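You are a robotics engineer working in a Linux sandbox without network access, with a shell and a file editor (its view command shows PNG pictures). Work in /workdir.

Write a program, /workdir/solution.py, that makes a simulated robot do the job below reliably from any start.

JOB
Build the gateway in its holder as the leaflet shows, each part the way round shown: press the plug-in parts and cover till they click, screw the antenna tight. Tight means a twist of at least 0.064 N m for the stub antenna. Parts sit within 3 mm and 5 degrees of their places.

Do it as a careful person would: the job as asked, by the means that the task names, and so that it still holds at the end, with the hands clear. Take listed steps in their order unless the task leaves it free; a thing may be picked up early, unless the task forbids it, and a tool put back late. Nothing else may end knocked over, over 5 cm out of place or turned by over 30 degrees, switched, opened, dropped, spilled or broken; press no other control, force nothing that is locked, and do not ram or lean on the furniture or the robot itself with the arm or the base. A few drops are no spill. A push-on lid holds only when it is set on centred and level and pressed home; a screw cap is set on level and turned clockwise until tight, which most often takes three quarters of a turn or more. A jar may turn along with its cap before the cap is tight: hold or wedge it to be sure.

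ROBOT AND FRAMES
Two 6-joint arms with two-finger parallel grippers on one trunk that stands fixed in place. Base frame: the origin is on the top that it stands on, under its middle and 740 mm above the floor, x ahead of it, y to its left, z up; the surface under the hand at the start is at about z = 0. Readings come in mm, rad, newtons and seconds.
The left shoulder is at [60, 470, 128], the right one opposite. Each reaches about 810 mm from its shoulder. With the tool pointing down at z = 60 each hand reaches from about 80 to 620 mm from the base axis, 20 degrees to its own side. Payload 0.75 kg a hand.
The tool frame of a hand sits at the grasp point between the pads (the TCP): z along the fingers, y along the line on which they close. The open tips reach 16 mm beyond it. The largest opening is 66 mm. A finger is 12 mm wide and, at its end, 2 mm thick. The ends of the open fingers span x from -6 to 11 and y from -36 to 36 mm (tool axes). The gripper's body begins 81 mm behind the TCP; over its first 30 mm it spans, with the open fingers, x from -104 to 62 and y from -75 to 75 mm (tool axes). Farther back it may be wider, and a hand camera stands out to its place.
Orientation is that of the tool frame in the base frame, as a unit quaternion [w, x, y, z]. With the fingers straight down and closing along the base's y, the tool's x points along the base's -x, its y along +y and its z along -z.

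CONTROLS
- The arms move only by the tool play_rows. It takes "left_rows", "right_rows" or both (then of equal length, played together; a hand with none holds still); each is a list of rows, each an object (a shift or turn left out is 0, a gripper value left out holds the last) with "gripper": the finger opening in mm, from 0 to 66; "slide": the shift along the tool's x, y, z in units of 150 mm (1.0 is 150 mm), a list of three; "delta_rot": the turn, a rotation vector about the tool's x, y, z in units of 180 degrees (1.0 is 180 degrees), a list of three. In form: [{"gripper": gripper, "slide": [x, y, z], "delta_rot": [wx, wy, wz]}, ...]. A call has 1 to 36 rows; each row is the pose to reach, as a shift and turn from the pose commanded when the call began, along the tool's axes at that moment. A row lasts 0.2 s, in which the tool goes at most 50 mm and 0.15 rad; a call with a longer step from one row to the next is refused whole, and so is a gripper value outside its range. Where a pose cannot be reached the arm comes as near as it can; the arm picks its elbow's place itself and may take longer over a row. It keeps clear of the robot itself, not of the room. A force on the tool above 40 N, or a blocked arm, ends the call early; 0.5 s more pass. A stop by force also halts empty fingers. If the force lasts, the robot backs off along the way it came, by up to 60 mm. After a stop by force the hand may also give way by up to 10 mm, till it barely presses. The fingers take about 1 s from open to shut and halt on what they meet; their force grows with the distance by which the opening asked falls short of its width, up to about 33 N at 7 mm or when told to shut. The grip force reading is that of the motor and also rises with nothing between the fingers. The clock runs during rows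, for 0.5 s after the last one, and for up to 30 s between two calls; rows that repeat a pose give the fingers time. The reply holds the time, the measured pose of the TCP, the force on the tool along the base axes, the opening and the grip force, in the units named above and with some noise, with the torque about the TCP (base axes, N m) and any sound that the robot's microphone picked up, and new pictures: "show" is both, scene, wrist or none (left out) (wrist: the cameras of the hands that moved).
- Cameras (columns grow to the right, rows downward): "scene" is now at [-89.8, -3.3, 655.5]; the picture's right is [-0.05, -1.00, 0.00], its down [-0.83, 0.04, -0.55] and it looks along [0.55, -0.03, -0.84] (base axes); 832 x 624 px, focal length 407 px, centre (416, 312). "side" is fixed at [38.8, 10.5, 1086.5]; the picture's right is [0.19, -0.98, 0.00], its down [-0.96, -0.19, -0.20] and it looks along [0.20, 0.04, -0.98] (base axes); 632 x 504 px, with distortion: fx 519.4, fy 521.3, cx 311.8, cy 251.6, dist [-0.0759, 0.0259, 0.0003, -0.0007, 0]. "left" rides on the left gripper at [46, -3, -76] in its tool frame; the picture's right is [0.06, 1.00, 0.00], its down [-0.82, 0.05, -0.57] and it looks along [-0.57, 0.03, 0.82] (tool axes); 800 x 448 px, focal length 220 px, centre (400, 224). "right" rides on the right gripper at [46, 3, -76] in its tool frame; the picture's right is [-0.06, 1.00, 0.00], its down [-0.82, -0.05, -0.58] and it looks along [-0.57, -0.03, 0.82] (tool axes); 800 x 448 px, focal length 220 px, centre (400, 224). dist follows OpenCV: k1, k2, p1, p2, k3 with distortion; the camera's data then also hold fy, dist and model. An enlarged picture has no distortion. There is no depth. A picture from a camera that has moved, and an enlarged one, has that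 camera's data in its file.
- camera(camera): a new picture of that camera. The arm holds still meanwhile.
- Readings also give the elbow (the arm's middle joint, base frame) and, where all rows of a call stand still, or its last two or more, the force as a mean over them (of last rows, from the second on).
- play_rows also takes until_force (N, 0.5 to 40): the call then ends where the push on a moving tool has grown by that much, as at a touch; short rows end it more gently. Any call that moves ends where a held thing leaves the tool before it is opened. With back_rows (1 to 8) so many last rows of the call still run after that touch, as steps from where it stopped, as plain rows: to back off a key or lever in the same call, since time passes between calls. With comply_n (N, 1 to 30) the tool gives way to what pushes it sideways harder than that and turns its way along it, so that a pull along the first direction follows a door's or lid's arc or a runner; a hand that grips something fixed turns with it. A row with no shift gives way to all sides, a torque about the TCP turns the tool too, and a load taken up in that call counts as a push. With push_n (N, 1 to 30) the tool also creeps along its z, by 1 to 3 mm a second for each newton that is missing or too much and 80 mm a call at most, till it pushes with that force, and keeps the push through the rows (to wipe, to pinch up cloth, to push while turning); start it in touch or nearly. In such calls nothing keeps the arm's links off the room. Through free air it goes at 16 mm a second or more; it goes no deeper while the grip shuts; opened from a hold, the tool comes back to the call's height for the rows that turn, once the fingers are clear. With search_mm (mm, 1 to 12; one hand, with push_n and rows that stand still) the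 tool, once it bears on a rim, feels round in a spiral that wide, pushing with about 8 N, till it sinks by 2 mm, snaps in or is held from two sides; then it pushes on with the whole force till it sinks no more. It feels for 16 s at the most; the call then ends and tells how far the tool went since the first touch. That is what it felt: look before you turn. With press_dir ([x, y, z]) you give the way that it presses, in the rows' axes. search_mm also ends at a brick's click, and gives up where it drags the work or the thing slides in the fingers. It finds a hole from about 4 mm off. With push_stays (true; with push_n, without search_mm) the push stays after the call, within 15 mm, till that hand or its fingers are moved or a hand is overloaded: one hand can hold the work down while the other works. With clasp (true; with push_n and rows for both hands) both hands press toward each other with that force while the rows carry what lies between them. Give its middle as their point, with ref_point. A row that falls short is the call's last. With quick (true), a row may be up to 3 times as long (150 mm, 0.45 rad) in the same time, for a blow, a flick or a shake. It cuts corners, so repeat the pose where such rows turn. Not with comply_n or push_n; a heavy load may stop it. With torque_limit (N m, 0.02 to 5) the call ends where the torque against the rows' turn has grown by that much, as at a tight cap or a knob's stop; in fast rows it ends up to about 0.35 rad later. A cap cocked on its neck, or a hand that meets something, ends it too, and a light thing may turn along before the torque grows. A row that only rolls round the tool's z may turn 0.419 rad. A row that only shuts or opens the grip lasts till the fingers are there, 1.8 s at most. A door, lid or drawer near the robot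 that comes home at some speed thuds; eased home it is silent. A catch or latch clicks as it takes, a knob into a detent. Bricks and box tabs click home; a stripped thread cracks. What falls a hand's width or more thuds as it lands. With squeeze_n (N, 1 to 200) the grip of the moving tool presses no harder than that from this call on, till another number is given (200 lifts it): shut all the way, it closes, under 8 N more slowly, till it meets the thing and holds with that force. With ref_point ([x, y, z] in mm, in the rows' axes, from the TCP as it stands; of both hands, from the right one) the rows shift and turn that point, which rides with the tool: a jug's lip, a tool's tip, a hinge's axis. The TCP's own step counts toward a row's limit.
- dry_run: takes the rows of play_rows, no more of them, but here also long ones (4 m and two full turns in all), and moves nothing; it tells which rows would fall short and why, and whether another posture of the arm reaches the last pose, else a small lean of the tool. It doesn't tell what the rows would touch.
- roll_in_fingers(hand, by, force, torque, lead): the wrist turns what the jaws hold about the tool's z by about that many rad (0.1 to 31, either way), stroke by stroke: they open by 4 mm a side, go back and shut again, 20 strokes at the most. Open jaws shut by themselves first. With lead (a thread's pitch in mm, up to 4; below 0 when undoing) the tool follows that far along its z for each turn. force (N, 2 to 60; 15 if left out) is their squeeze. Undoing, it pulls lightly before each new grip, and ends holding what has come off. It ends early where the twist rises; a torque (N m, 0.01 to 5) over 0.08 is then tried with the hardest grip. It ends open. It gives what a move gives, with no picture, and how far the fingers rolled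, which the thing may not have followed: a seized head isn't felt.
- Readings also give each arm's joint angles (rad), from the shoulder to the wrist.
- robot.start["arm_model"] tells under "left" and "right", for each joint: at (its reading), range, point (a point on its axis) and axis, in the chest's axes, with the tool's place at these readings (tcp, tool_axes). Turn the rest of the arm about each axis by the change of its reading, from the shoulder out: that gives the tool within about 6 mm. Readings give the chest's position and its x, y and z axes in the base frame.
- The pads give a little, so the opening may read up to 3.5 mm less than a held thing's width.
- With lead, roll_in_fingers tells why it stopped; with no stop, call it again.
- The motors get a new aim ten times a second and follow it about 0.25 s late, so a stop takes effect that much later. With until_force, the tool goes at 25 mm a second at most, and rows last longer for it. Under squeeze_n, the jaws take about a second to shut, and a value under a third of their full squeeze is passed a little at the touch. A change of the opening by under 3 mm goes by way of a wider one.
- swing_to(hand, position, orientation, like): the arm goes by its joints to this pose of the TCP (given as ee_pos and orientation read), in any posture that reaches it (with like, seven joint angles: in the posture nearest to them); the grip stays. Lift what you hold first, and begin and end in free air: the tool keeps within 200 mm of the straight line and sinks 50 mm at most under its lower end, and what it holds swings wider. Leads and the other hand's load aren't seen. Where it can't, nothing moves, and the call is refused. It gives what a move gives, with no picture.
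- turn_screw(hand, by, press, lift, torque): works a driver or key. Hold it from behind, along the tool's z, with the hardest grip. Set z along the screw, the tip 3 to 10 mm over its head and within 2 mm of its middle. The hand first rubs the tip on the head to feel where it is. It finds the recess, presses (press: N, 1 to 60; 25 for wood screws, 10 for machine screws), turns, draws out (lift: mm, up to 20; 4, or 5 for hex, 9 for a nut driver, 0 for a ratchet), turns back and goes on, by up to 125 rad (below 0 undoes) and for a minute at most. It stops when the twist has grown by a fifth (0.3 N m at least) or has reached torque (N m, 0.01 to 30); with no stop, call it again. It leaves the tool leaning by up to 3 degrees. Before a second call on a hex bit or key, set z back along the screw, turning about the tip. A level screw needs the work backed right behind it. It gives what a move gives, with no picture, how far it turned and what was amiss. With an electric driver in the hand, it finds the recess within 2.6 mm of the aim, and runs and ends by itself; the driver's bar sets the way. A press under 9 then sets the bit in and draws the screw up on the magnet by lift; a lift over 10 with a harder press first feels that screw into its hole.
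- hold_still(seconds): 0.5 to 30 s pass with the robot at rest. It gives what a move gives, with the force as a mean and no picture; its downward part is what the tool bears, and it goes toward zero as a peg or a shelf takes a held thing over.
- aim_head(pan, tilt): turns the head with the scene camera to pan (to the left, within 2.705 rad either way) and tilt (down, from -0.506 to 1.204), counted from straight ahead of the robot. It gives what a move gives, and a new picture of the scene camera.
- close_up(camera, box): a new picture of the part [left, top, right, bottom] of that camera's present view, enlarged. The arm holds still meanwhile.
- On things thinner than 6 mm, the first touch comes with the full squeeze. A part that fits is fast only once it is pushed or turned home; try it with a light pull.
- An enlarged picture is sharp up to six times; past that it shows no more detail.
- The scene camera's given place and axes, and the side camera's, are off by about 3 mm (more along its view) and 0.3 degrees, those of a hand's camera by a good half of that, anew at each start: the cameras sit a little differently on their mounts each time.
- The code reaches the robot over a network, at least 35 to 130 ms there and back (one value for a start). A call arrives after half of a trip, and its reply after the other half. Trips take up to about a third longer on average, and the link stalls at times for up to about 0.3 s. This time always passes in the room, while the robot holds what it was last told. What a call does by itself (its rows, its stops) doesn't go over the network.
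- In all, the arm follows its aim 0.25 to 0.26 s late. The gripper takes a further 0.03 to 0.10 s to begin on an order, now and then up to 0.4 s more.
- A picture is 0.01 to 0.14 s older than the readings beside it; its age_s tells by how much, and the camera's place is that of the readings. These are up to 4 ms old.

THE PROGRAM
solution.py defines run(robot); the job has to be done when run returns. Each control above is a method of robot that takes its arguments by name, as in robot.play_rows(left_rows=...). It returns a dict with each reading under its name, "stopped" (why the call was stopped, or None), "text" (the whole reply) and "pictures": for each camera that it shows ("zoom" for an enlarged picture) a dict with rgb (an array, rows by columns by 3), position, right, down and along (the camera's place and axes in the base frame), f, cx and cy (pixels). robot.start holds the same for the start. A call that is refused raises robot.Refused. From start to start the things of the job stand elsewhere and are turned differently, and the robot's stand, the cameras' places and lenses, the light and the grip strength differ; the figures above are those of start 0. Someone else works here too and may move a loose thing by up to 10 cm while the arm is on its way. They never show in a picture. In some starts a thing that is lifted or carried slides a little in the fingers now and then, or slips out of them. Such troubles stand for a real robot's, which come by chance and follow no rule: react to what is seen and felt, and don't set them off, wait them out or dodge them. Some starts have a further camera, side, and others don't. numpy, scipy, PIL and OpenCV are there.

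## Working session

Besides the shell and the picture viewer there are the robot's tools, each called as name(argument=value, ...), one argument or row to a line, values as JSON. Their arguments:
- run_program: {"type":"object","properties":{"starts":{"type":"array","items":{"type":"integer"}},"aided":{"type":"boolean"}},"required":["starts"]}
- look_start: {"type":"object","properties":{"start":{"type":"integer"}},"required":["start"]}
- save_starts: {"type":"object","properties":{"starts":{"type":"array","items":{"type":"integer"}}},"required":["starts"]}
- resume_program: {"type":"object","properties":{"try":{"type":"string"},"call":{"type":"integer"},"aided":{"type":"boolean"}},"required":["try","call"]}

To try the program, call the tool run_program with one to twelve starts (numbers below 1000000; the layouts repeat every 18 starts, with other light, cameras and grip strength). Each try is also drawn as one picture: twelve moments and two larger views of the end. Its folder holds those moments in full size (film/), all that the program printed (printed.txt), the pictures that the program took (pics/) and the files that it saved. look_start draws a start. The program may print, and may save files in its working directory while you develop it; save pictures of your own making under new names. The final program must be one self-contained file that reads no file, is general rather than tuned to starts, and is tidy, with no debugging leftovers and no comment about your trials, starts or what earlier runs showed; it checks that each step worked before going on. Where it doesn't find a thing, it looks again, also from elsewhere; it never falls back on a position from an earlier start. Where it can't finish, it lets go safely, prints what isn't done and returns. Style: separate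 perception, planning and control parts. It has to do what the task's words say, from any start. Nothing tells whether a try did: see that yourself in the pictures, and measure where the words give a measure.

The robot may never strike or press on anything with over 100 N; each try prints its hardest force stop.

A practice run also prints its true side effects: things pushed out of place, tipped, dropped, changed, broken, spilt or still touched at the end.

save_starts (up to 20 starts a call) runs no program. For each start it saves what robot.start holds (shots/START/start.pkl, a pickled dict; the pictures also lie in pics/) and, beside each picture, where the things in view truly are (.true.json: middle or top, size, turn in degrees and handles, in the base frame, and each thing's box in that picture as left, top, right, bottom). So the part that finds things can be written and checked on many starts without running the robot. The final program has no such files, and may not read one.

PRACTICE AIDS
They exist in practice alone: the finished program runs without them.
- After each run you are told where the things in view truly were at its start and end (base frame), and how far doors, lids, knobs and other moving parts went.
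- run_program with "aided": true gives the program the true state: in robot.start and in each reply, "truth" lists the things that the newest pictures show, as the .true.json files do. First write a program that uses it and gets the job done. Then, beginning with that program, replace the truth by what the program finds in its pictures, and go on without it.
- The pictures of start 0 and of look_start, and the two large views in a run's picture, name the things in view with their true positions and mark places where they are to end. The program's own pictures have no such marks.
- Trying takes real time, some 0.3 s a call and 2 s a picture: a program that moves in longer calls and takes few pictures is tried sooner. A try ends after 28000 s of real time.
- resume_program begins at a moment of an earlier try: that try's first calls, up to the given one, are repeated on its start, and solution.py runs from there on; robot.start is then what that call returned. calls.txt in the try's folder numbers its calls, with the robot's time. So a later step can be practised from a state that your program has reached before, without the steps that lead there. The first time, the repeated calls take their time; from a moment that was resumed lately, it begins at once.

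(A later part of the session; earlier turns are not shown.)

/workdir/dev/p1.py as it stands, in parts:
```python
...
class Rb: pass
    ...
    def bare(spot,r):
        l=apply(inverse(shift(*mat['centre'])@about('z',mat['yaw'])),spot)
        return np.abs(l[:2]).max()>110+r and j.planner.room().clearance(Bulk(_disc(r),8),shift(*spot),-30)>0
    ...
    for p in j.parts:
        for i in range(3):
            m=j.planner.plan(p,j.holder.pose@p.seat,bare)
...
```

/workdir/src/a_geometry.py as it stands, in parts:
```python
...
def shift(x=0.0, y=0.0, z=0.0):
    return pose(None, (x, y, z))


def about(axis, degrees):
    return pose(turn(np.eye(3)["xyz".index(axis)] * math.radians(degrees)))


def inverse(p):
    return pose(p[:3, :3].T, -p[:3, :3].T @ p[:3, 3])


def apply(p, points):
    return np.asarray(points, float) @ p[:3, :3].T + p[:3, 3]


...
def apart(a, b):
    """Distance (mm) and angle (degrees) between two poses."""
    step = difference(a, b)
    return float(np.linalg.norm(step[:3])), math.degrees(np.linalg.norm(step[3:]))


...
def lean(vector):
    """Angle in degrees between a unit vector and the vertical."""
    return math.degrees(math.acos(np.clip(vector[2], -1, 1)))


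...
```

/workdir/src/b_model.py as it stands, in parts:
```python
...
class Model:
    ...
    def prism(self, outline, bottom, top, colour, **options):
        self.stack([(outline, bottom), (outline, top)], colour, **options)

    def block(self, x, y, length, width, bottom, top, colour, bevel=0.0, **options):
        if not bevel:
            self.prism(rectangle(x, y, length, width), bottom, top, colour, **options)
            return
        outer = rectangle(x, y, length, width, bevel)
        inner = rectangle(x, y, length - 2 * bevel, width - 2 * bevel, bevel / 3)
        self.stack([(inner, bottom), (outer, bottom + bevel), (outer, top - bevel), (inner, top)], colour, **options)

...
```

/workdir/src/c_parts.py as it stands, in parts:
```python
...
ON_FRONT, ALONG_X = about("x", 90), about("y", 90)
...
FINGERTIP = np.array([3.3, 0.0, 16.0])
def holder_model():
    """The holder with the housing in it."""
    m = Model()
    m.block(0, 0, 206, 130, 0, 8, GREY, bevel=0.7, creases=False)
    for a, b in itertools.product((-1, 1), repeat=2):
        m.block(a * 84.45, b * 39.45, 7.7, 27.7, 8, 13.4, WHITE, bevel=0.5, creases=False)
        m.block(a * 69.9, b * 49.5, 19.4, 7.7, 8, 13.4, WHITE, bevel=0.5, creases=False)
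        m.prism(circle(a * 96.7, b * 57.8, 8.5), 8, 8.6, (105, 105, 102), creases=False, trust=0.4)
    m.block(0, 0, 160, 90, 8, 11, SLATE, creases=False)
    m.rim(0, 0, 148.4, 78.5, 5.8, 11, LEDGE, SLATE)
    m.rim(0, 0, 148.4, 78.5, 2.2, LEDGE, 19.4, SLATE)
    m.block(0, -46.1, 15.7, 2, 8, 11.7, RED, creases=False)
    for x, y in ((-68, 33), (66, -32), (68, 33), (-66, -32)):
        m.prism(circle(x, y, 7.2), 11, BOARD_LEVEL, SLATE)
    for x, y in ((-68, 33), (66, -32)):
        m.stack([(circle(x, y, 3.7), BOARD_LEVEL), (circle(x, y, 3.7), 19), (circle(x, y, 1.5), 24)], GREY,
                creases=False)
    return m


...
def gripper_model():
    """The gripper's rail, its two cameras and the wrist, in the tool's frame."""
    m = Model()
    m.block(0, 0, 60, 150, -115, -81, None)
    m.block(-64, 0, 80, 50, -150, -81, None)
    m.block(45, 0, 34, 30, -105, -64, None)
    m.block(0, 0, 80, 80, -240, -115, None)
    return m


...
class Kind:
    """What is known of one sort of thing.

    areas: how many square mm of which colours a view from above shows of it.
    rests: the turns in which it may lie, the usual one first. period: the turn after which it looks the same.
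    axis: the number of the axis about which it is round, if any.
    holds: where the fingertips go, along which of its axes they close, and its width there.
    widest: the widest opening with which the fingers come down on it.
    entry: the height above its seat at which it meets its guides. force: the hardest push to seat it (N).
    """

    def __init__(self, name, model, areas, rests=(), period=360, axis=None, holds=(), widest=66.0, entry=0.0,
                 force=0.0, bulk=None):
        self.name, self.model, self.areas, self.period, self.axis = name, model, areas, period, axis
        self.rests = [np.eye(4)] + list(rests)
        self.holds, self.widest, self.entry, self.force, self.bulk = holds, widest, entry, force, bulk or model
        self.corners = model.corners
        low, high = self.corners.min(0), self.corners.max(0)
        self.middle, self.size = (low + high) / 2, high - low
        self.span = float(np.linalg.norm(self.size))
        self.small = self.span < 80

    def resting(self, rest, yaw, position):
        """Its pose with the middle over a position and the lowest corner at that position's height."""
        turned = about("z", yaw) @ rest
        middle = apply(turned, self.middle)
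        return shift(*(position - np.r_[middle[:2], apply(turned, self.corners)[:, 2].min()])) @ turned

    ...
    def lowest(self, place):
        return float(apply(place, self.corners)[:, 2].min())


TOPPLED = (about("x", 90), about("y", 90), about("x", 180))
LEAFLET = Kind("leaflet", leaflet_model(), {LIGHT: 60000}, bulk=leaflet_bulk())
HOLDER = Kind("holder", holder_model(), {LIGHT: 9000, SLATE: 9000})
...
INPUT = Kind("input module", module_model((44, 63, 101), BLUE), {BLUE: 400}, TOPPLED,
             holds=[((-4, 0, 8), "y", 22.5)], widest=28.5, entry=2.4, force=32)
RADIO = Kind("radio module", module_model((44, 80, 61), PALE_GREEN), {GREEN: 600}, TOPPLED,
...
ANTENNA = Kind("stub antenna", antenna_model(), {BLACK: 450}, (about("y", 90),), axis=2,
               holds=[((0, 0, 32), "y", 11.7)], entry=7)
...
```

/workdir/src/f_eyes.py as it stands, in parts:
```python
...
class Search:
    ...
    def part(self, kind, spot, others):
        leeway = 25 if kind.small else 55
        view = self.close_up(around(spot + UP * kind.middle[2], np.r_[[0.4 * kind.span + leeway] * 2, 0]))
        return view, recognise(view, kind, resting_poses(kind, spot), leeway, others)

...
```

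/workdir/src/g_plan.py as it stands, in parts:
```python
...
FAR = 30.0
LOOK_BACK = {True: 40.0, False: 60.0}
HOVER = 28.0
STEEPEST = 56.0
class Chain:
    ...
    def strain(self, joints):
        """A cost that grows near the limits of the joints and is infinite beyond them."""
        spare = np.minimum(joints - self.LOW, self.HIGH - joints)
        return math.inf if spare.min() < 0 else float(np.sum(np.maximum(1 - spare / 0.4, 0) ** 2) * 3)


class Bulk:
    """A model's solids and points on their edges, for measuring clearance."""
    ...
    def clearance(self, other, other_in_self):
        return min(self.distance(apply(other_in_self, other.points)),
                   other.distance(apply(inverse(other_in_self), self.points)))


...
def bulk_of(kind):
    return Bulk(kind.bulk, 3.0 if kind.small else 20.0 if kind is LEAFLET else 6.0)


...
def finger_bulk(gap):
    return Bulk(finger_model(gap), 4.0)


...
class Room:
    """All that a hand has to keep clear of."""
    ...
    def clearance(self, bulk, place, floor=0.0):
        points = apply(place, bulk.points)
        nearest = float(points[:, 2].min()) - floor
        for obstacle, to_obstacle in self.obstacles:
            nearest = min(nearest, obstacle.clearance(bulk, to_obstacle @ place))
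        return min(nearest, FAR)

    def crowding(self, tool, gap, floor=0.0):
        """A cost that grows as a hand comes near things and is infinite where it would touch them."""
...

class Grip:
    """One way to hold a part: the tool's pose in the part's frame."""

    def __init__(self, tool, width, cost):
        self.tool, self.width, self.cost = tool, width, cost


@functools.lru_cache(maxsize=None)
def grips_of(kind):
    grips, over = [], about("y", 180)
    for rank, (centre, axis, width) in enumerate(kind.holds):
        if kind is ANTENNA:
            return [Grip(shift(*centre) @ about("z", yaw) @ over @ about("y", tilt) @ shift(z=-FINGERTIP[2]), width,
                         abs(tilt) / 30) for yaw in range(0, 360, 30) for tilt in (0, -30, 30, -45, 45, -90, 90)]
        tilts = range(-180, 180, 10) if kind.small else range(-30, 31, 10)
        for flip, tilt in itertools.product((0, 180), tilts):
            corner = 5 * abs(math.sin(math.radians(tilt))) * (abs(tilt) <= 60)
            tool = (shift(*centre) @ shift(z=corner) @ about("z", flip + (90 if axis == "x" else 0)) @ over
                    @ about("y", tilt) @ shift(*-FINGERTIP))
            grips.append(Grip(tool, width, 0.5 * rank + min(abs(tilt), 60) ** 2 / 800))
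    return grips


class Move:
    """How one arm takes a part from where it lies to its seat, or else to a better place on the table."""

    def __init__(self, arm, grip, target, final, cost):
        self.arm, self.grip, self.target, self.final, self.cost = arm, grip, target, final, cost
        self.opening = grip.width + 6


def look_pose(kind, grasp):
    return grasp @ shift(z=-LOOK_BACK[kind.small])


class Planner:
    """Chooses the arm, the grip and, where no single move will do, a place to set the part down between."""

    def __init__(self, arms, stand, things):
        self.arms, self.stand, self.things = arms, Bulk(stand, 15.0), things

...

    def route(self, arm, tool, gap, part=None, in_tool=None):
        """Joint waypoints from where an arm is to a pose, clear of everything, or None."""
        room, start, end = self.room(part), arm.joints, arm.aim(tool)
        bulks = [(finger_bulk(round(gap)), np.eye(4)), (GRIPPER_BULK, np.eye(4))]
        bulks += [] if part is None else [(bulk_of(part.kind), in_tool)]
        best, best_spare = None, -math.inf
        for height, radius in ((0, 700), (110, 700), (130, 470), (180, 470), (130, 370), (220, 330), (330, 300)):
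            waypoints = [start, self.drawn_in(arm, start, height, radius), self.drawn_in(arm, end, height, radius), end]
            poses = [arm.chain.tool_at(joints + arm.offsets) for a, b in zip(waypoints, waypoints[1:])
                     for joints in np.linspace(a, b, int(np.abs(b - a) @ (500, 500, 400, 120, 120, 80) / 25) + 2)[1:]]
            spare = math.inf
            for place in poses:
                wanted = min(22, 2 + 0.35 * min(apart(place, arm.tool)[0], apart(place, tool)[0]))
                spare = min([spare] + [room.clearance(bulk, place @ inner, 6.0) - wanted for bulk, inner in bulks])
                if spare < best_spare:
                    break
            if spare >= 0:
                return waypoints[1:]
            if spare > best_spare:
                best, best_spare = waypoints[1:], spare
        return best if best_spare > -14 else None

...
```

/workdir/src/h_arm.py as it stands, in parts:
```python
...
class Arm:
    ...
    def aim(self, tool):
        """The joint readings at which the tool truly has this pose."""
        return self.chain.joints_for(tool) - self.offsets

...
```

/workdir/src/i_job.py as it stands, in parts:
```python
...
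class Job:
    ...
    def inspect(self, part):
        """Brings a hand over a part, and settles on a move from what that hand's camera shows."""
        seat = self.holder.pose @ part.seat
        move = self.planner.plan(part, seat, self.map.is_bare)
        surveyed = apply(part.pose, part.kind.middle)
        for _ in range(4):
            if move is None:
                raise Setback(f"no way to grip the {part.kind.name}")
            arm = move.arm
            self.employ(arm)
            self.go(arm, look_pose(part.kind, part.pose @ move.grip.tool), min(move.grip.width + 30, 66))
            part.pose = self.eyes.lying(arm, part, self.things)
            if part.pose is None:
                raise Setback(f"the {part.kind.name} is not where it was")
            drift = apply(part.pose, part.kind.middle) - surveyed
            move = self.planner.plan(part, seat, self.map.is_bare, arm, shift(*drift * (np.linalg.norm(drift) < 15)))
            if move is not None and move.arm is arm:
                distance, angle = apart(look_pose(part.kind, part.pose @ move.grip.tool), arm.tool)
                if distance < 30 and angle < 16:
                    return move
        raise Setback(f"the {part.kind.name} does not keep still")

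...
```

View /workdir/runs/024_start0/g.png

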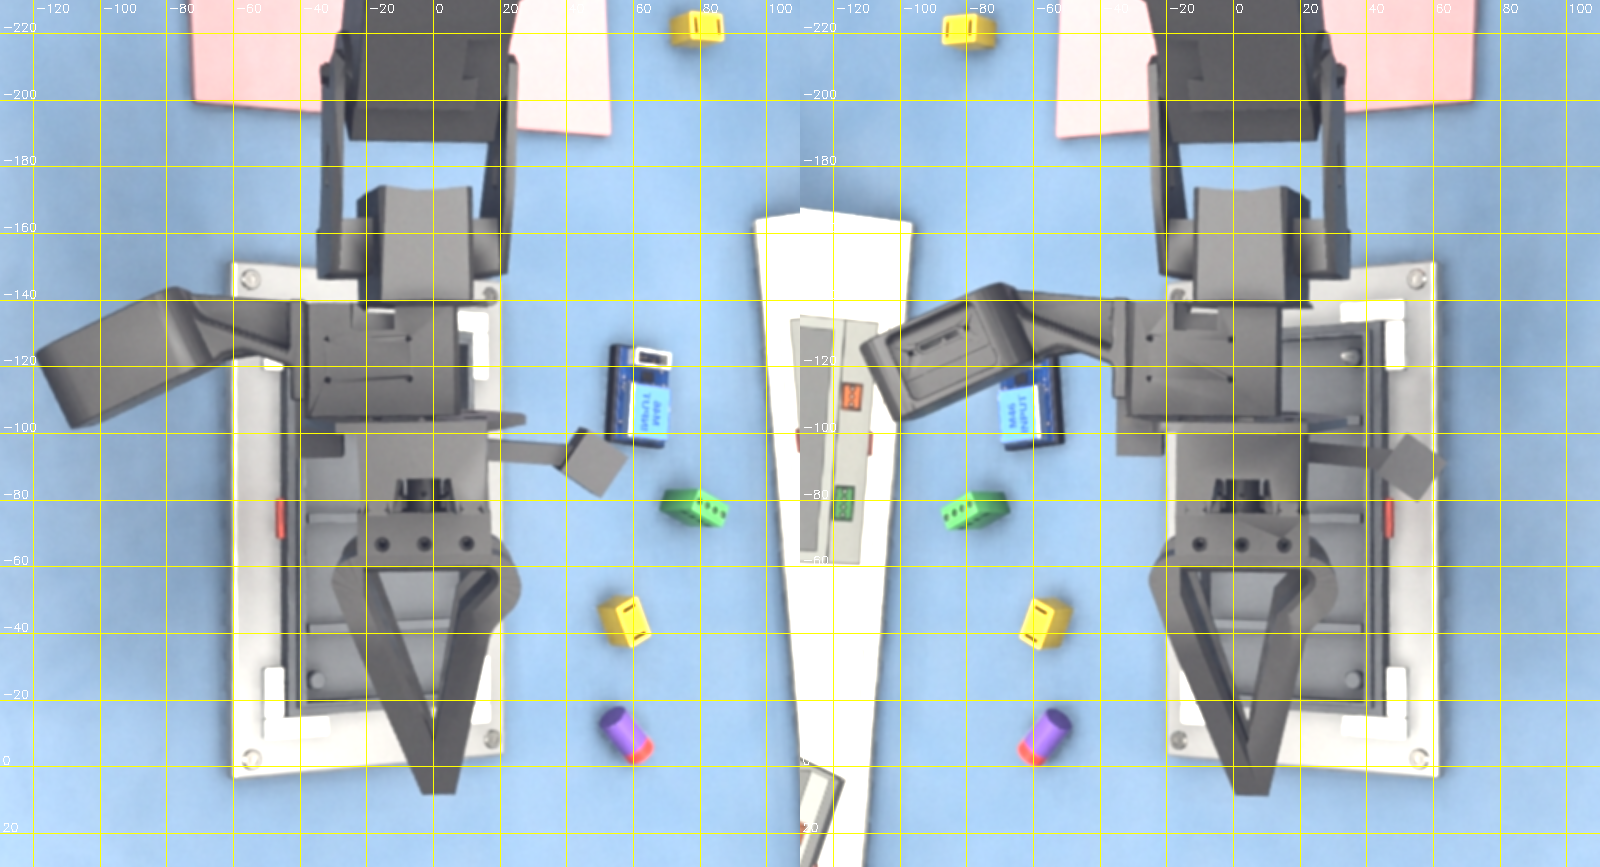

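```bash
cd /workdir; python3 - <<'E'
s=open('src/c_parts.py').read()
a=s.index("    m.block(0, 0, 60, 150, -115, -81, None)"); b=s.index("    return m",a)
s=s[:a]+'''    m.block(-4, 0, 66, 150, -133, -83, None)
    m.prism(np.array([(-34, -110), (-105, -93), (-116, -117), (-73, -139), (-34, -134)]), -24, 24, None, place=ON_FRONT)
    m.block(42, 0, 42, 30, -96, -73, None)
    m.block(0, 0, 70, 70, -240, -133, None)
'''+s[b:]
s=s.replace('holds=[((-4, 0, 8), "y", 22.5)], widest=28.5','holds=MODULE_HOLDS')
s=s.replace("holds=(), widest=66.0, entry=0.0,\n                 force=0.0, bulk=None):","holds=(), entry=0.0, force=0.0, bulk=None):")
s=s.replace("self.holds, self.widest, self.entry, self.force, self.bulk = holds, widest, entry, force, bulk or model","self.holds, self.entry, self.force, self.bulk = holds, entry, force, bulk or model")
s=s.replace('''    holds: where the fingertips go, along which of its axes they close, and its width there.
    widest: the widest opening with which the fingers come down on it.
''','''    holds: where the fingertips go, along which of its axes they close, its width there, and the most that they
    may be open beyond that width.
''')
s=s.replace('LEAFLET = Kind("leaflet"','MODULE_HOLDS = [((-4, 0, 8), "y", 22.5, 6), ((0, 0, 4.5), "y", 32, 16)]\nLEAFLET = Kind("leaflet"')
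import re
s=re.sub(r'(\(\([-0-9., ]+\), "[xy]", [0-9.]+)\)',r'\1, 16)',s)
open('src/c_parts.py','w').write(s)

s=open('src/g_plan.py').read()
a=s.index("class Grip:"); b=s.index("    def route(")
s=s[:a]+'''class Grip:
    """One way to hold a part: the tool's pose in the part's frame."""

    def __init__(self, tool, width, spare, cost):
        self.tool, self.width, self.spare, self.cost = tool, width, spare, cost
        self.axial = lean(-tool[:3, 2]) < 1


@functools.lru_cache(maxsize=None)
def grips_of(kind):
    grips, over = [], about("y", 180)
    for rank, (centre, axis, width, spare) in enumerate(kind.holds):
        yaws = range(0, 360, 30) if kind is ANTENNA else (90, 270) if axis == "x" else (0, 180)
        tilts = range(-180, 180, 10) if kind.small else range(-30, 31, 10)
        for yaw, tilt in itertools.product(yaws, (0, -40, 40, -50, 50, -90, 90) if kind is ANTENNA else tilts):
            corner = 5 * abs(math.sin(math.radians(tilt))) * (abs(tilt) <= 60)
            tip = FINGERTIP * (0, 0, 1) if kind is ANTENNA and not tilt else FINGERTIP
            tool = shift(*centre) @ shift(z=corner) @ about("z", yaw) @ over @ about("y", tilt) @ shift(*-tip)
            if bulk_of(kind).clearance(finger_bulk(round(width + 4)), tool) > 0:
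                cost = rank * (0.5 if kind.holds[0][1] != axis else 4) + min(abs(tilt), 60) ** 2 / 800
                grips.append(Grip(tool, width, spare, cost + (12 if kind is ANTENNA and tilt else 0)))
    return grips


class Move:
    """How one arm takes a part from where it lies to its seat, or else to a better place on the table."""

    def __init__(self, arm, grip, target, final, cost):
        self.arm, self.grip, self.target, self.final, self.cost = arm, grip, target, final, cost
        self.opening = self.release = grip.width + 6


def look_pose(kind, grasp):
    return grasp @ shift(z=-LOOK_BACK[kind.small])


def seats_of(kind, seat):
    """The poses in which a part sits the right way round in its seat."""
    return [seat @ about("z", yaw) for yaw in range(0, 360, 30 if kind is ANTENNA else kind.period)]


def offset_from(kind, seat, place):
    """How far a part is from its seat: sideways (mm), upward (mm) and by turn (degrees)."""
    local = inverse(seat) @ place
    axis = kind.axis
    angle = (min(apart(other, place)[1] for other in seats_of(kind, seat)) if axis is None
             else math.degrees(math.acos(np.clip(local[axis, axis], -1, 1))))
    step = apply(local, kind.middle) - kind.middle
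    return float(np.linalg.norm(step[:2])), float(step[2]), angle


def is_in_guides(kind, seat, place):
    """Whether a small part stands in its socket or on its post, so that it only needs to be made fast."""
    aside, above, angle = offset_from(kind, seat, place)
    slack = 2.0 if kind is ANTENNA else 1.0
    return kind.small and aside < 1.8 * slack and angle < 4 * slack and above < kind.entry + 1


class Planner:
    """Chooses the arm, the grip and, where no single move will do, a place to set the part down between."""

    def __init__(self, arms, stand, things):
        self.arms, self.stand, self.things = arms, Bulk(stand, 15.0), things

    def room(self, without=None, offset=np.eye(4)):
        return Room(self.stand, self.things, without, offset)

    def reach(self, arm, grip, kind, place):
        """The cost of holding a part at a pose and above it, leaving aside what is in the way."""
        tool = place @ grip.tool
        if not is_upright(tool):
            return math.inf
        poses = (tool, look_pose(kind, tool), shift(z=kind.entry + HOVER) @ tool)
        return max(arm.chain.strain(arm.aim(p)) for p in poses) + lean(-tool[:3, 2]) ** 2 / 1500

    def ways(self, kind, places, room, spare):
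        """All moves that can hold a part at one of these poses, by (arm, grip)."""
        moves = {}
        for arm, grip in itertools.product(self.arms, grips_of(kind)):
            costs = [self.reach(arm, grip, kind, place) for place in places]
            for cost, place in sorted(zip(costs, places), key=lambda option: option[0])[:4]:
                if cost < math.inf:
                    tool, floor = place @ grip.tool, min(kind.lowest(place), 6.0)
                    cost += max(room.crowding(p, grip.width + spare, floor) for p in (tool, tool @ shift(z=-20)))
                if cost < math.inf and ((arm, grip) not in moves or cost < moves[arm, grip].cost):
                    moves[arm, grip] = Move(arm, grip, place, True, cost)
        return moves

    def plan(self, part, seat, bare, near=None, offset=np.eye(4)):
        """The next move for a part, or None. near is an arm that had best stay as it stands."""
        kind, room = part.kind, self.room(part)
        source_room = self.room(part, offset)
        picks = self.ways(kind, [part.pose], source_room, 6)
        for move in picks.values():
            move.cost += move.grip.cost
            if near is not None:
                move.cost += 4 if move.arm is not near else min(apart(part.pose @ move.grip.tool, near.tool)[1] / 12, 4)
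        seated = is_in_guides(kind, seat, part.pose)
        fits = self.ways(kind, [part.pose] if seated else seats_of(kind, seat), room, 4)
        moves = [Move(*key, fits[key].target, True, picks[key].cost + fits[key].cost) for key in picks if key in fits]
        if picks and not seated and min((move.cost for move in moves), default=math.inf) > (40 if kind is ANTENNA else 9):
            moves += self.detours(part, picks, fits, room, bare, needed=not moves)
        if not moves:
            return None
        move = min(moves, key=lambda m: m.cost)
        move.opening = self.opening(move.grip, part.pose, source_room, move.grip.spare)
        move.release = self.opening(move.grip, move.target, room, 12)
        return move

    @staticmethod
    def opening(grip, place, room, most):
        """How wide the fingers may open round a part without coming near other things."""
        for spare in range(most, 6, -3):
            if room.clearance(finger_bulk(min(round(grip.width + spare), 66)), place @ grip.tool, -FAR) > 3:
                return grip.width + spare
        return grip.width + 6

    def detours(self, part, picks, fits, room, bare, needed):
        """Moves that stand a part where it can be taken to its seat, or else lay it where it can be stood up."""
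        kind, found = part.kind, []
        stages = [(kind.rests[0], list(fits.values()))] if kind is not ANTENNA else []
        for rest in kind.rests[1:] if needed else ():
            for side in (rest, inverse(rest)):
                stages.append((side, [Move(arm, grip, None, False, 8) for arm in self.arms for grip in grips_of(kind)
                                      if is_upright(grip.tool) and is_upright(side @ grip.tool)
                                      and (kind is not ANTENNA or (arm, grip) in fits)]))
        for rest, onward in stages:
            legs = [sorted((m for m in picks.values() if is_upright(rest @ m.grip.tool)), key=lambda m: m.cost)[:10],
                    sorted(onward, key=lambda m: m.cost + m.grip.cost)[:16]]
            if all(legs) and not found:
                found = self.stagings(kind, rest, legs, room, bare)
        return found

    def stagings(self, kind, rest, legs, room, bare):
        """Moves to bare spots where one of the first leg's grips sets a part down and one of the second's takes it."""
        spots = [np.array([x, y, 0.0]) for x in range(70, 500, 35) for y in range(-420, 421, 35)]
        spots = [spot for spot in spots if all(any(200 < np.linalg.norm((spot - m.arm.chain.shoulder)[:2]) < 570
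                                                   for m in leg) for leg in legs)]
        spots = [spot for spot in spots if bare(spot, 0.5 * kind.span + 14)]
        options, found = [], []
        for spot, yaw in itertools.product(spots[::len(spots) // 24 + 1], range(0, 360, 30)):
            place = kind.resting(rest, yaw, spot)
            ranked = [sorted(((m.cost + extra * m.grip.cost + self.reach(m.arm, m.grip, kind, place), m) for m in leg),
                             key=lambda entry: entry[0])[:3] for extra, leg in enumerate(legs)]
            options.append((sum(leg[0][0] for leg in ranked), place, ranked))
        for _, place, ranked in sorted(options, key=lambda option: option[0])[:50]:
            best = [min(((cost + room.crowding(place @ m.grip.tool, m.grip.width + 12), m) for cost, m in leg),
                        key=lambda entry: entry[0]) for leg in ranked]
            cost = best[0][0] + best[1][0] + 4 * (1 - room.clearance(bulk_of(kind), place, -FAR) / FAR)
            if cost < math.inf:
                found.append(Move(best[0][1].arm, best[0][1].grip, place, False, cost + 6))
        return found

'''+s[b:]
s=s.replace('''def look_pose(kind''','''def is_upright(tool):
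    """Whether a tool points down steeply enough, with its fingers about level."""
    return tool[2, 2] < -math.cos(math.radians(STEEPEST)) and abs(tool[2, 1]) < 0.55


def look_pose(kind''')
open('src/g_plan.py','w').write(s)
s=open('dev/p1.py').read().replace("range(3)","range(4)")
open('dev/p1.py','w').write(s)
E
grep -n 'holds=' src/c_parts.py; nproc; for g in "0 1 2 3 4" "5 6 7 8" "9 10 11 12" "13 14 15 16 17"; do python3 dev/p1.py $g > /tmp/p_${g%% *}.txt 2>&1 & done; wait; cat /tmp/p_0.txt /tmp/p_5.txt /tmp/p_9.txt /tmp/p_13.txt
```

```text
191:    def __init__(self, name, model, areas, rests=(), period=360, axis=None, holds=(), entry=0.0, force=0.0, bulk=None):
228:             holds=[((0, -3, 10), "y", 28, 16), ((0, -3, 10), "x", 22, 16)], entry=7, force=12)
230:             holds=MODULE_HOLDS, entry=2.4, force=32)
232:             holds=MODULE_HOLDS, entry=2.4, force=32)
234:             holds=[((0, 0, 7), "x", 20, 16), ((0, 0, 7), "y", 13, 16)], entry=2.4, force=32)
236:            holds=[((0, 0, 5.5), "y", 14.5, 16)], entry=9.5, force=32)
238:             holds=[((0, 0, 27.5), "y", 45, 16)], entry=8.5, force=36)
240:              holds=[((0, 0, 16), "x", 20.2, 16), ((0, 0, 16), "y", 11, 16)], entry=8, force=32)
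242:             holds=[((0, 0, 16), "x", 15.1, 16), ((0, 0, 16), "y", 11, 16)], entry=8, force=32)
244:               holds=[((0, 0, 32), "y", 11.7, 16)], entry=7)
2
(1.584483128770956e-05, 2.4787046641865104e-08) [-0.6   0.33  1.25 -0.    1.58 -0.6 ] 305.9191559873294 299.9179387765927 199.74508754910593
(1.79464687134097e-05, 2.6884462491390494e-08) [1.07 0.56 0.78 0.   1.83 1.06] 305.87798220859247 300.0402806291182 199.74939299031675
0 9s board l28/0 c0 | inpu r22/0 c0 | radi r22/10 c0 | rela r20/0 c0 | rela l20/10 c0 | back l14/0 c2 | cover l45/0 c0 | sign l20/20 c1 | powe r15/10 c0 | stub r12/0 c0
1 11s board l28/0 c0 | inpu r22/0 c0 | radi r22/10 STAGE c6 | radi l22/0 c0 | rela l20/0 c0 | rela r20/10 c0 | back r14/30 c5 | cover l45/0 c0 | sign r20/30 c4 | powe r15/10 c0 | stub r12/0 c1
2 9s board l28/10 c0 | inpu r22/0 c0 | radi r22/0 c0 | rela r20/0 c0 | rela r20/0 c0 | back r14/0 c2 | cover l45/10 c0 | sign r20/20 c1 | powe r15/10 c0 | stub r12/0 c0
3 9s board l28/0 c0 | inpu l22/0 c0 | radi r22/20 c2 | rela l20/0 c0 | rela r13/10 c1 | back r14/30 c5 | cover l45/0 c0 | sign r20/30 c5 | powe r15/10 c0 | stub r12/0 c1
4 12s board l28/0 c0 | inpu r22/10 c4 | radi r22/10 c1 | rela r20/10 c0 | rela l20/0 c0 | back l14/0 c2 | cover l45/0 c0 | sign l20/10 c0 | powe r15/80 STAGE c24 | powe r15/50 STAGE c13 | powe r15/10 c0 | stub r12/0 c0
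5 10s board l22/0 c0 | inpu r22/0 c0 | radi r22/20 c2 | rela r20/10 c0 | rela l20/10 c0 | back l14/0 c2 | cover l45/10 c1 | sign r20/20 c2 | powe r15/10 c0 | stub r12/0 c0
6 8s board l28/10 c0 | inpu r22/0 c0 | radi r22/0 c2 | rela r20/20 c1 | rela r13/0 c0 | back r14/0 c2 | cover l45/10 c1 | sign r20/10 c0 | powe r15/10 c0 | stub r12/0 c0
7 17s board l28/0 c0 | inpu r22/0 c0 | radi l22/10 c0 | rela l20/90 STAGE c23 | rela l20/40 STAGE c12 | rela l20/0 c0 | rela r20/10 c0 | back r14/20 c5 | cover l45/0 c0 | sign r20/50 c10 | powe r15/10 c0 | stub r12/0 c1
8 11s board l28/0 c0 | inpu r22/0 c0 | radi r22/10 STAGE c6 | radi l22/0 c0 | rela r13/20 c2 | rela r20/10 c0 | back r14/30 c5 | cover l45/0 c0 | sign r20/40 c6 | powe r15/10 c0 | stub r12/0 c1
9 11s board l28/0 c0 | inpu r22/0 c2 | radi r22/10 STAGE c6 | radi l22/0 c0 | rela r13/20 c2 | rela l20/0 c0 | back l14/20 c4 | cover l45/0 c0 | sign r20/30 c4 | powe r15/20 c1 | stub r12/0 c1
10 17s board l28/0 c0 | inpu r22/0 c0 | radi r22/10 STAGE c6 | radi l22/0 c0 | rela r13/20 c2 | rela l20/10 c0 | back r14/20 STAGE c9 | back l14/0 c2 | cover l45/0 c0 | sign l20/10 c0 | powe r15/100 STAGE c24 | powe r15/50 c7 | stub r12/0 c1
11 9s board l28/0 c0 | inpu r22/10 c0 | radi l22/10 c2 | rela r13/20 c3 | rela r13/20 c2 | back l14/10 c3 | cover l45/0 c0 | sign l20/30 c2 | powe r15/20 c1 | stub r12/40 c16
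12 9s board l28/0 c0 | inpu r22/10 c0 | radi r22/20 c1 | rela r13/10 c1 | rela l20/10 c0 | back l14/0 c2 | cover l45/0 c0 | sign r20/20 c3 | powe r15/10 c0 | stub r12/0 c0
13 11s board l28/10 c0 | inpu r22/10 c0 | radi r22/0 c0 | rela r20/40 STAGE c13 | rela r20/0 c0 | rela r20/30 c3 | back r14/0 c2 | cover l45/10 c1 | sign r20/10 c0 | powe r15/10 c0 | stub r12/0 c0
14 11s board l28/10 c0 | inpu r22/0 c0 | radi r22/0 c1 | rela r20/0 c0 | rela r20/10 c0 | back l14/10 STAGE c8 | back r14/0 c2 | cover l45/10 c1 | sign r20/10 c0 | powe r15/10 c0 | stub r12/0 c0
15 19s board l28/0 c0 | inpu l22/0 c0 | radi r22/0 c0 | rela r20/0 c0 | rela r20/0 c0 | back l14/20 c6 | cover l45/0 c0 | sign r20/10 c0 | powe r15/90 STAGE c23 | powe r15/50 STAGE c13 | powe r15/10 c0 | stub r12/0 c0
16 8s board l28/10 c0 | inpu r22/0 c0 | radi r22/10 c1 | rela l20/0 c0 | rela r20/10 c0 | back r14/20 c4 | cover l45/10 c0 | sign l20/10 c0 | powe r15/10 c1 | stub r12/0 c0
17 5s board l28/10 c0 | inpu r22/0 c0 | radi r22/0 c0 | rela r20/0 c0 | rela r20/0 c0 | back r14/0 c2 | cover l45/10 c1 | sign r20/10 c0 | powe r15/90 STAGE c23 | powe r15/50 c7 | stub r12/0 c0
```

```bash
cd /workdir; wc -l src/*.py dev/probe.py; cat dev/mk.sh; cat src/a_geometry.py src/b_model.py
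```

```text
   83 src/a_geometry.py
   92 src/b_model.py
  265 src/c_parts.py
  224 src/d_fit.py
  171 src/e_find.py
  145 src/f_eyes.py
  298 src/g_plan.py
  156 src/h_arm.py
  168 src/i_job.py
   99 dev/probe.py
 1701 total
#!/bin/sh
cd /workdir; cat src/*.py > solution.py; for f in "$@"; do cat dev/$f.py >> solution.py; done; python3 -m py_compile solution.py && echo built
"""Builds the gateway shown on the leaflet with a two-armed robot.

Parts of this file: geometry, shape models, perception, planning, control, and the job itself.
Lengths are in mm. A pose is a 4 x 4 matrix.
"""
import functools
import itertools
import math
import re

import cv2
import numpy as np
from scipy.spatial.transform import Rotation

# ======================================================================================
# Geometry
# ======================================================================================

UP = np.array([0.0, 0.0, 1.0])


def turn(vector):
    """Rotation matrix of a rotation vector (rad)."""
    return cv2.Rodrigues(np.asarray(vector, float).reshape(3, 1))[0]


def turn_vector(matrix):
    return Rotation.from_matrix(matrix[:3, :3]).as_rotvec()


def pose(rotation=None, position=(0, 0, 0)):
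    result = np.eye(4)
    if rotation is not None:
        result[:3, :3] = rotation[:3, :3]
    result[:3, 3] = position
    return result


def shift(x=0.0, y=0.0, z=0.0):
    return pose(None, (x, y, z))


def about(axis, degrees):
    return pose(turn(np.eye(3)["xyz".index(axis)] * math.radians(degrees)))


def inverse(p):
    return pose(p[:3, :3].T, -p[:3, :3].T @ p[:3, 3])


def apply(p, points):
    return np.asarray(points, float) @ p[:3, :3].T + p[:3, 3]


def difference(a, b):
    """Shift and turn, along the common frame's axes, that lead from pose b to pose a."""
    return np.r_[a[:3, 3] - b[:3, 3], turn_vector(a[:3, :3] @ b[:3, :3].T)]


def nudged(p, step):
    """Pose p after a shift and a turn about its own origin, along the common frame's axes."""
    return pose(turn(step[3:]) @ p[:3, :3], p[:3, 3] + step[:3])


def apart(a, b):
    """Distance (mm) and angle (degrees) between two poses."""
    step = difference(a, b)
    return float(np.linalg.norm(step[:3])), math.degrees(np.linalg.norm(step[3:]))


def heading(vector):
    return math.degrees(math.atan2(vector[1], vector[0]))


def lean(vector):
    """Angle in degrees between a unit vector and the vertical."""
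    return math.degrees(math.acos(np.clip(vector[2], -1, 1)))


def unit(vectors):
    return vectors / np.maximum(np.linalg.norm(vectors, axis=-1, keepdims=True), 1e-9)


# ======================================================================================
# Shape models
# ======================================================================================


def rectangle(x, y, length, width, corner=0.0):
    a, b = length / 2, width / 2
    points = [(a, -b), (a, b), (-a, b), (-a, -b)]
    if corner:
        c = corner
        points = [(a, c - b), (a, b - c), (a - c, b), (c - a, b), (-a, b - c), (-a, c - b), (c - a, -b), (a - c, -b)]
    return np.array(points) + (x, y)


def circle(x, y, diameter, sides=12):
    angles = (np.arange(sides) + 0.5) * 2 * math.pi / sides
    radius = diameter / (1 + math.cos(math.pi / sides))
    return np.c_[np.cos(angles), np.sin(angles)] * radius + (x, y)


class Solid:
    """A convex body made of stacked rings of corners, each running counter-clockwise.

    trust weighs its edges in a fit; creases tells whether the edges inside its outline show.
    """

    def __init__(self, rings, colour, trust=1.0, creases=True):
        self.rings, self.colour, self.trust, self.creases = rings, colour, trust, creases
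        following = np.roll(rings, -1, axis=1)
        sides = unit(np.cross(following[:-1] - rings[:-1], rings[1:] - rings[:-1])).reshape(-1, 3)
        top = unit(np.cross(rings[0, 1] - rings[0, 0], rings[0, 2] - rings[0, 1]))
        self.normals = np.vstack([sides, top, -top])
        anchors = np.vstack([rings[:-1].reshape(-1, 3), rings[-1, 0], rings[0, 0]])
        self.offsets = np.sum(self.normals * anchors, axis=1)
        self.corners = rings.reshape(-1, 3)
        self.flat = np.linalg.norm(rings[-1, 0] - rings[0, 0]) < 0.1
        if self.flat:
            self.edges = np.stack([rings[-1], following[-1]], axis=1)
        else:
            self.edges = np.concatenate([np.stack([rings, following], axis=2).reshape(-1, 2, 3),
                                         np.stack([rings[:-1], rings[1:]], axis=2).reshape(-1, 2, 3)])


class Model:
    """A thing as a set of coloured solids."""

    def __init__(self):
        self.solids = []

    def stack(self, levels, colour, place=np.eye(4), **options):
        rings = np.array([np.c_[outline, np.full(len(outline), z)] for outline, z in levels])
        self.solids.append(Solid(apply(place, rings), colour, **options))

    def prism(self, outline, bottom, top, colour, **options):
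        self.stack([(outline, bottom), (outline, top)], colour, **options)

    def block(self, x, y, length, width, bottom, top, colour, bevel=0.0, **options):
        if not bevel:
            self.prism(rectangle(x, y, length, width), bottom, top, colour, **options)
            return
        outer = rectangle(x, y, length, width, bevel)
        inner = rectangle(x, y, length - 2 * bevel, width - 2 * bevel, bevel / 3)
        self.stack([(inner, bottom), (outer, bottom + bevel), (outer, top - bevel), (inner, top)], colour, **options)

    def mark(self, outline, z, colour, layer=1, **options):
        self.prism(outline, z, z + 0.01 * layer, colour, **options)

    def rim(self, x, y, length, width, wall, bottom, top, colour, chamfer=0.0, **options):
        """Four walls round an opening of the given length and width, chamfered on the inside."""
        levels = [(wall, bottom), (wall, top)]
        if chamfer:
            levels = [(wall, bottom), (wall, top - chamfer), (wall - chamfer, top)]
        for side in (-1, 1):
            self.stack([(rectangle(x + side * (length / 2 + wall - thick / 2), y, thick, width + 2 * wall), z)
                        for thick, z in levels], colour, **options)
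            self.stack([(rectangle(x, y + side * (width / 2 + wall - thick / 2), length + 2 * wall, thick), z)
                        for thick, z in levels], colour, **options)

    def add(self, other, place, trust=1.0):
        self.solids += [Solid(apply(place, s.rings), s.colour, s.trust * trust, s.creases) for s in other.solids]

    @property
    def corners(self):
        return np.vstack([solid.corners for solid in self.solids])

    def skin(self, spacing):
        """Points spread over the model's edges."""
        ends = np.concatenate([solid.edges for solid in self.solids if not solid.flat])
        points = np.vstack([np.linspace(a, b, int(np.linalg.norm(b - a) / spacing) + 2) for a, b in ends])
        return points[np.unique(np.round(points / spacing * 2), axis=0, return_index=True)[1]]
```

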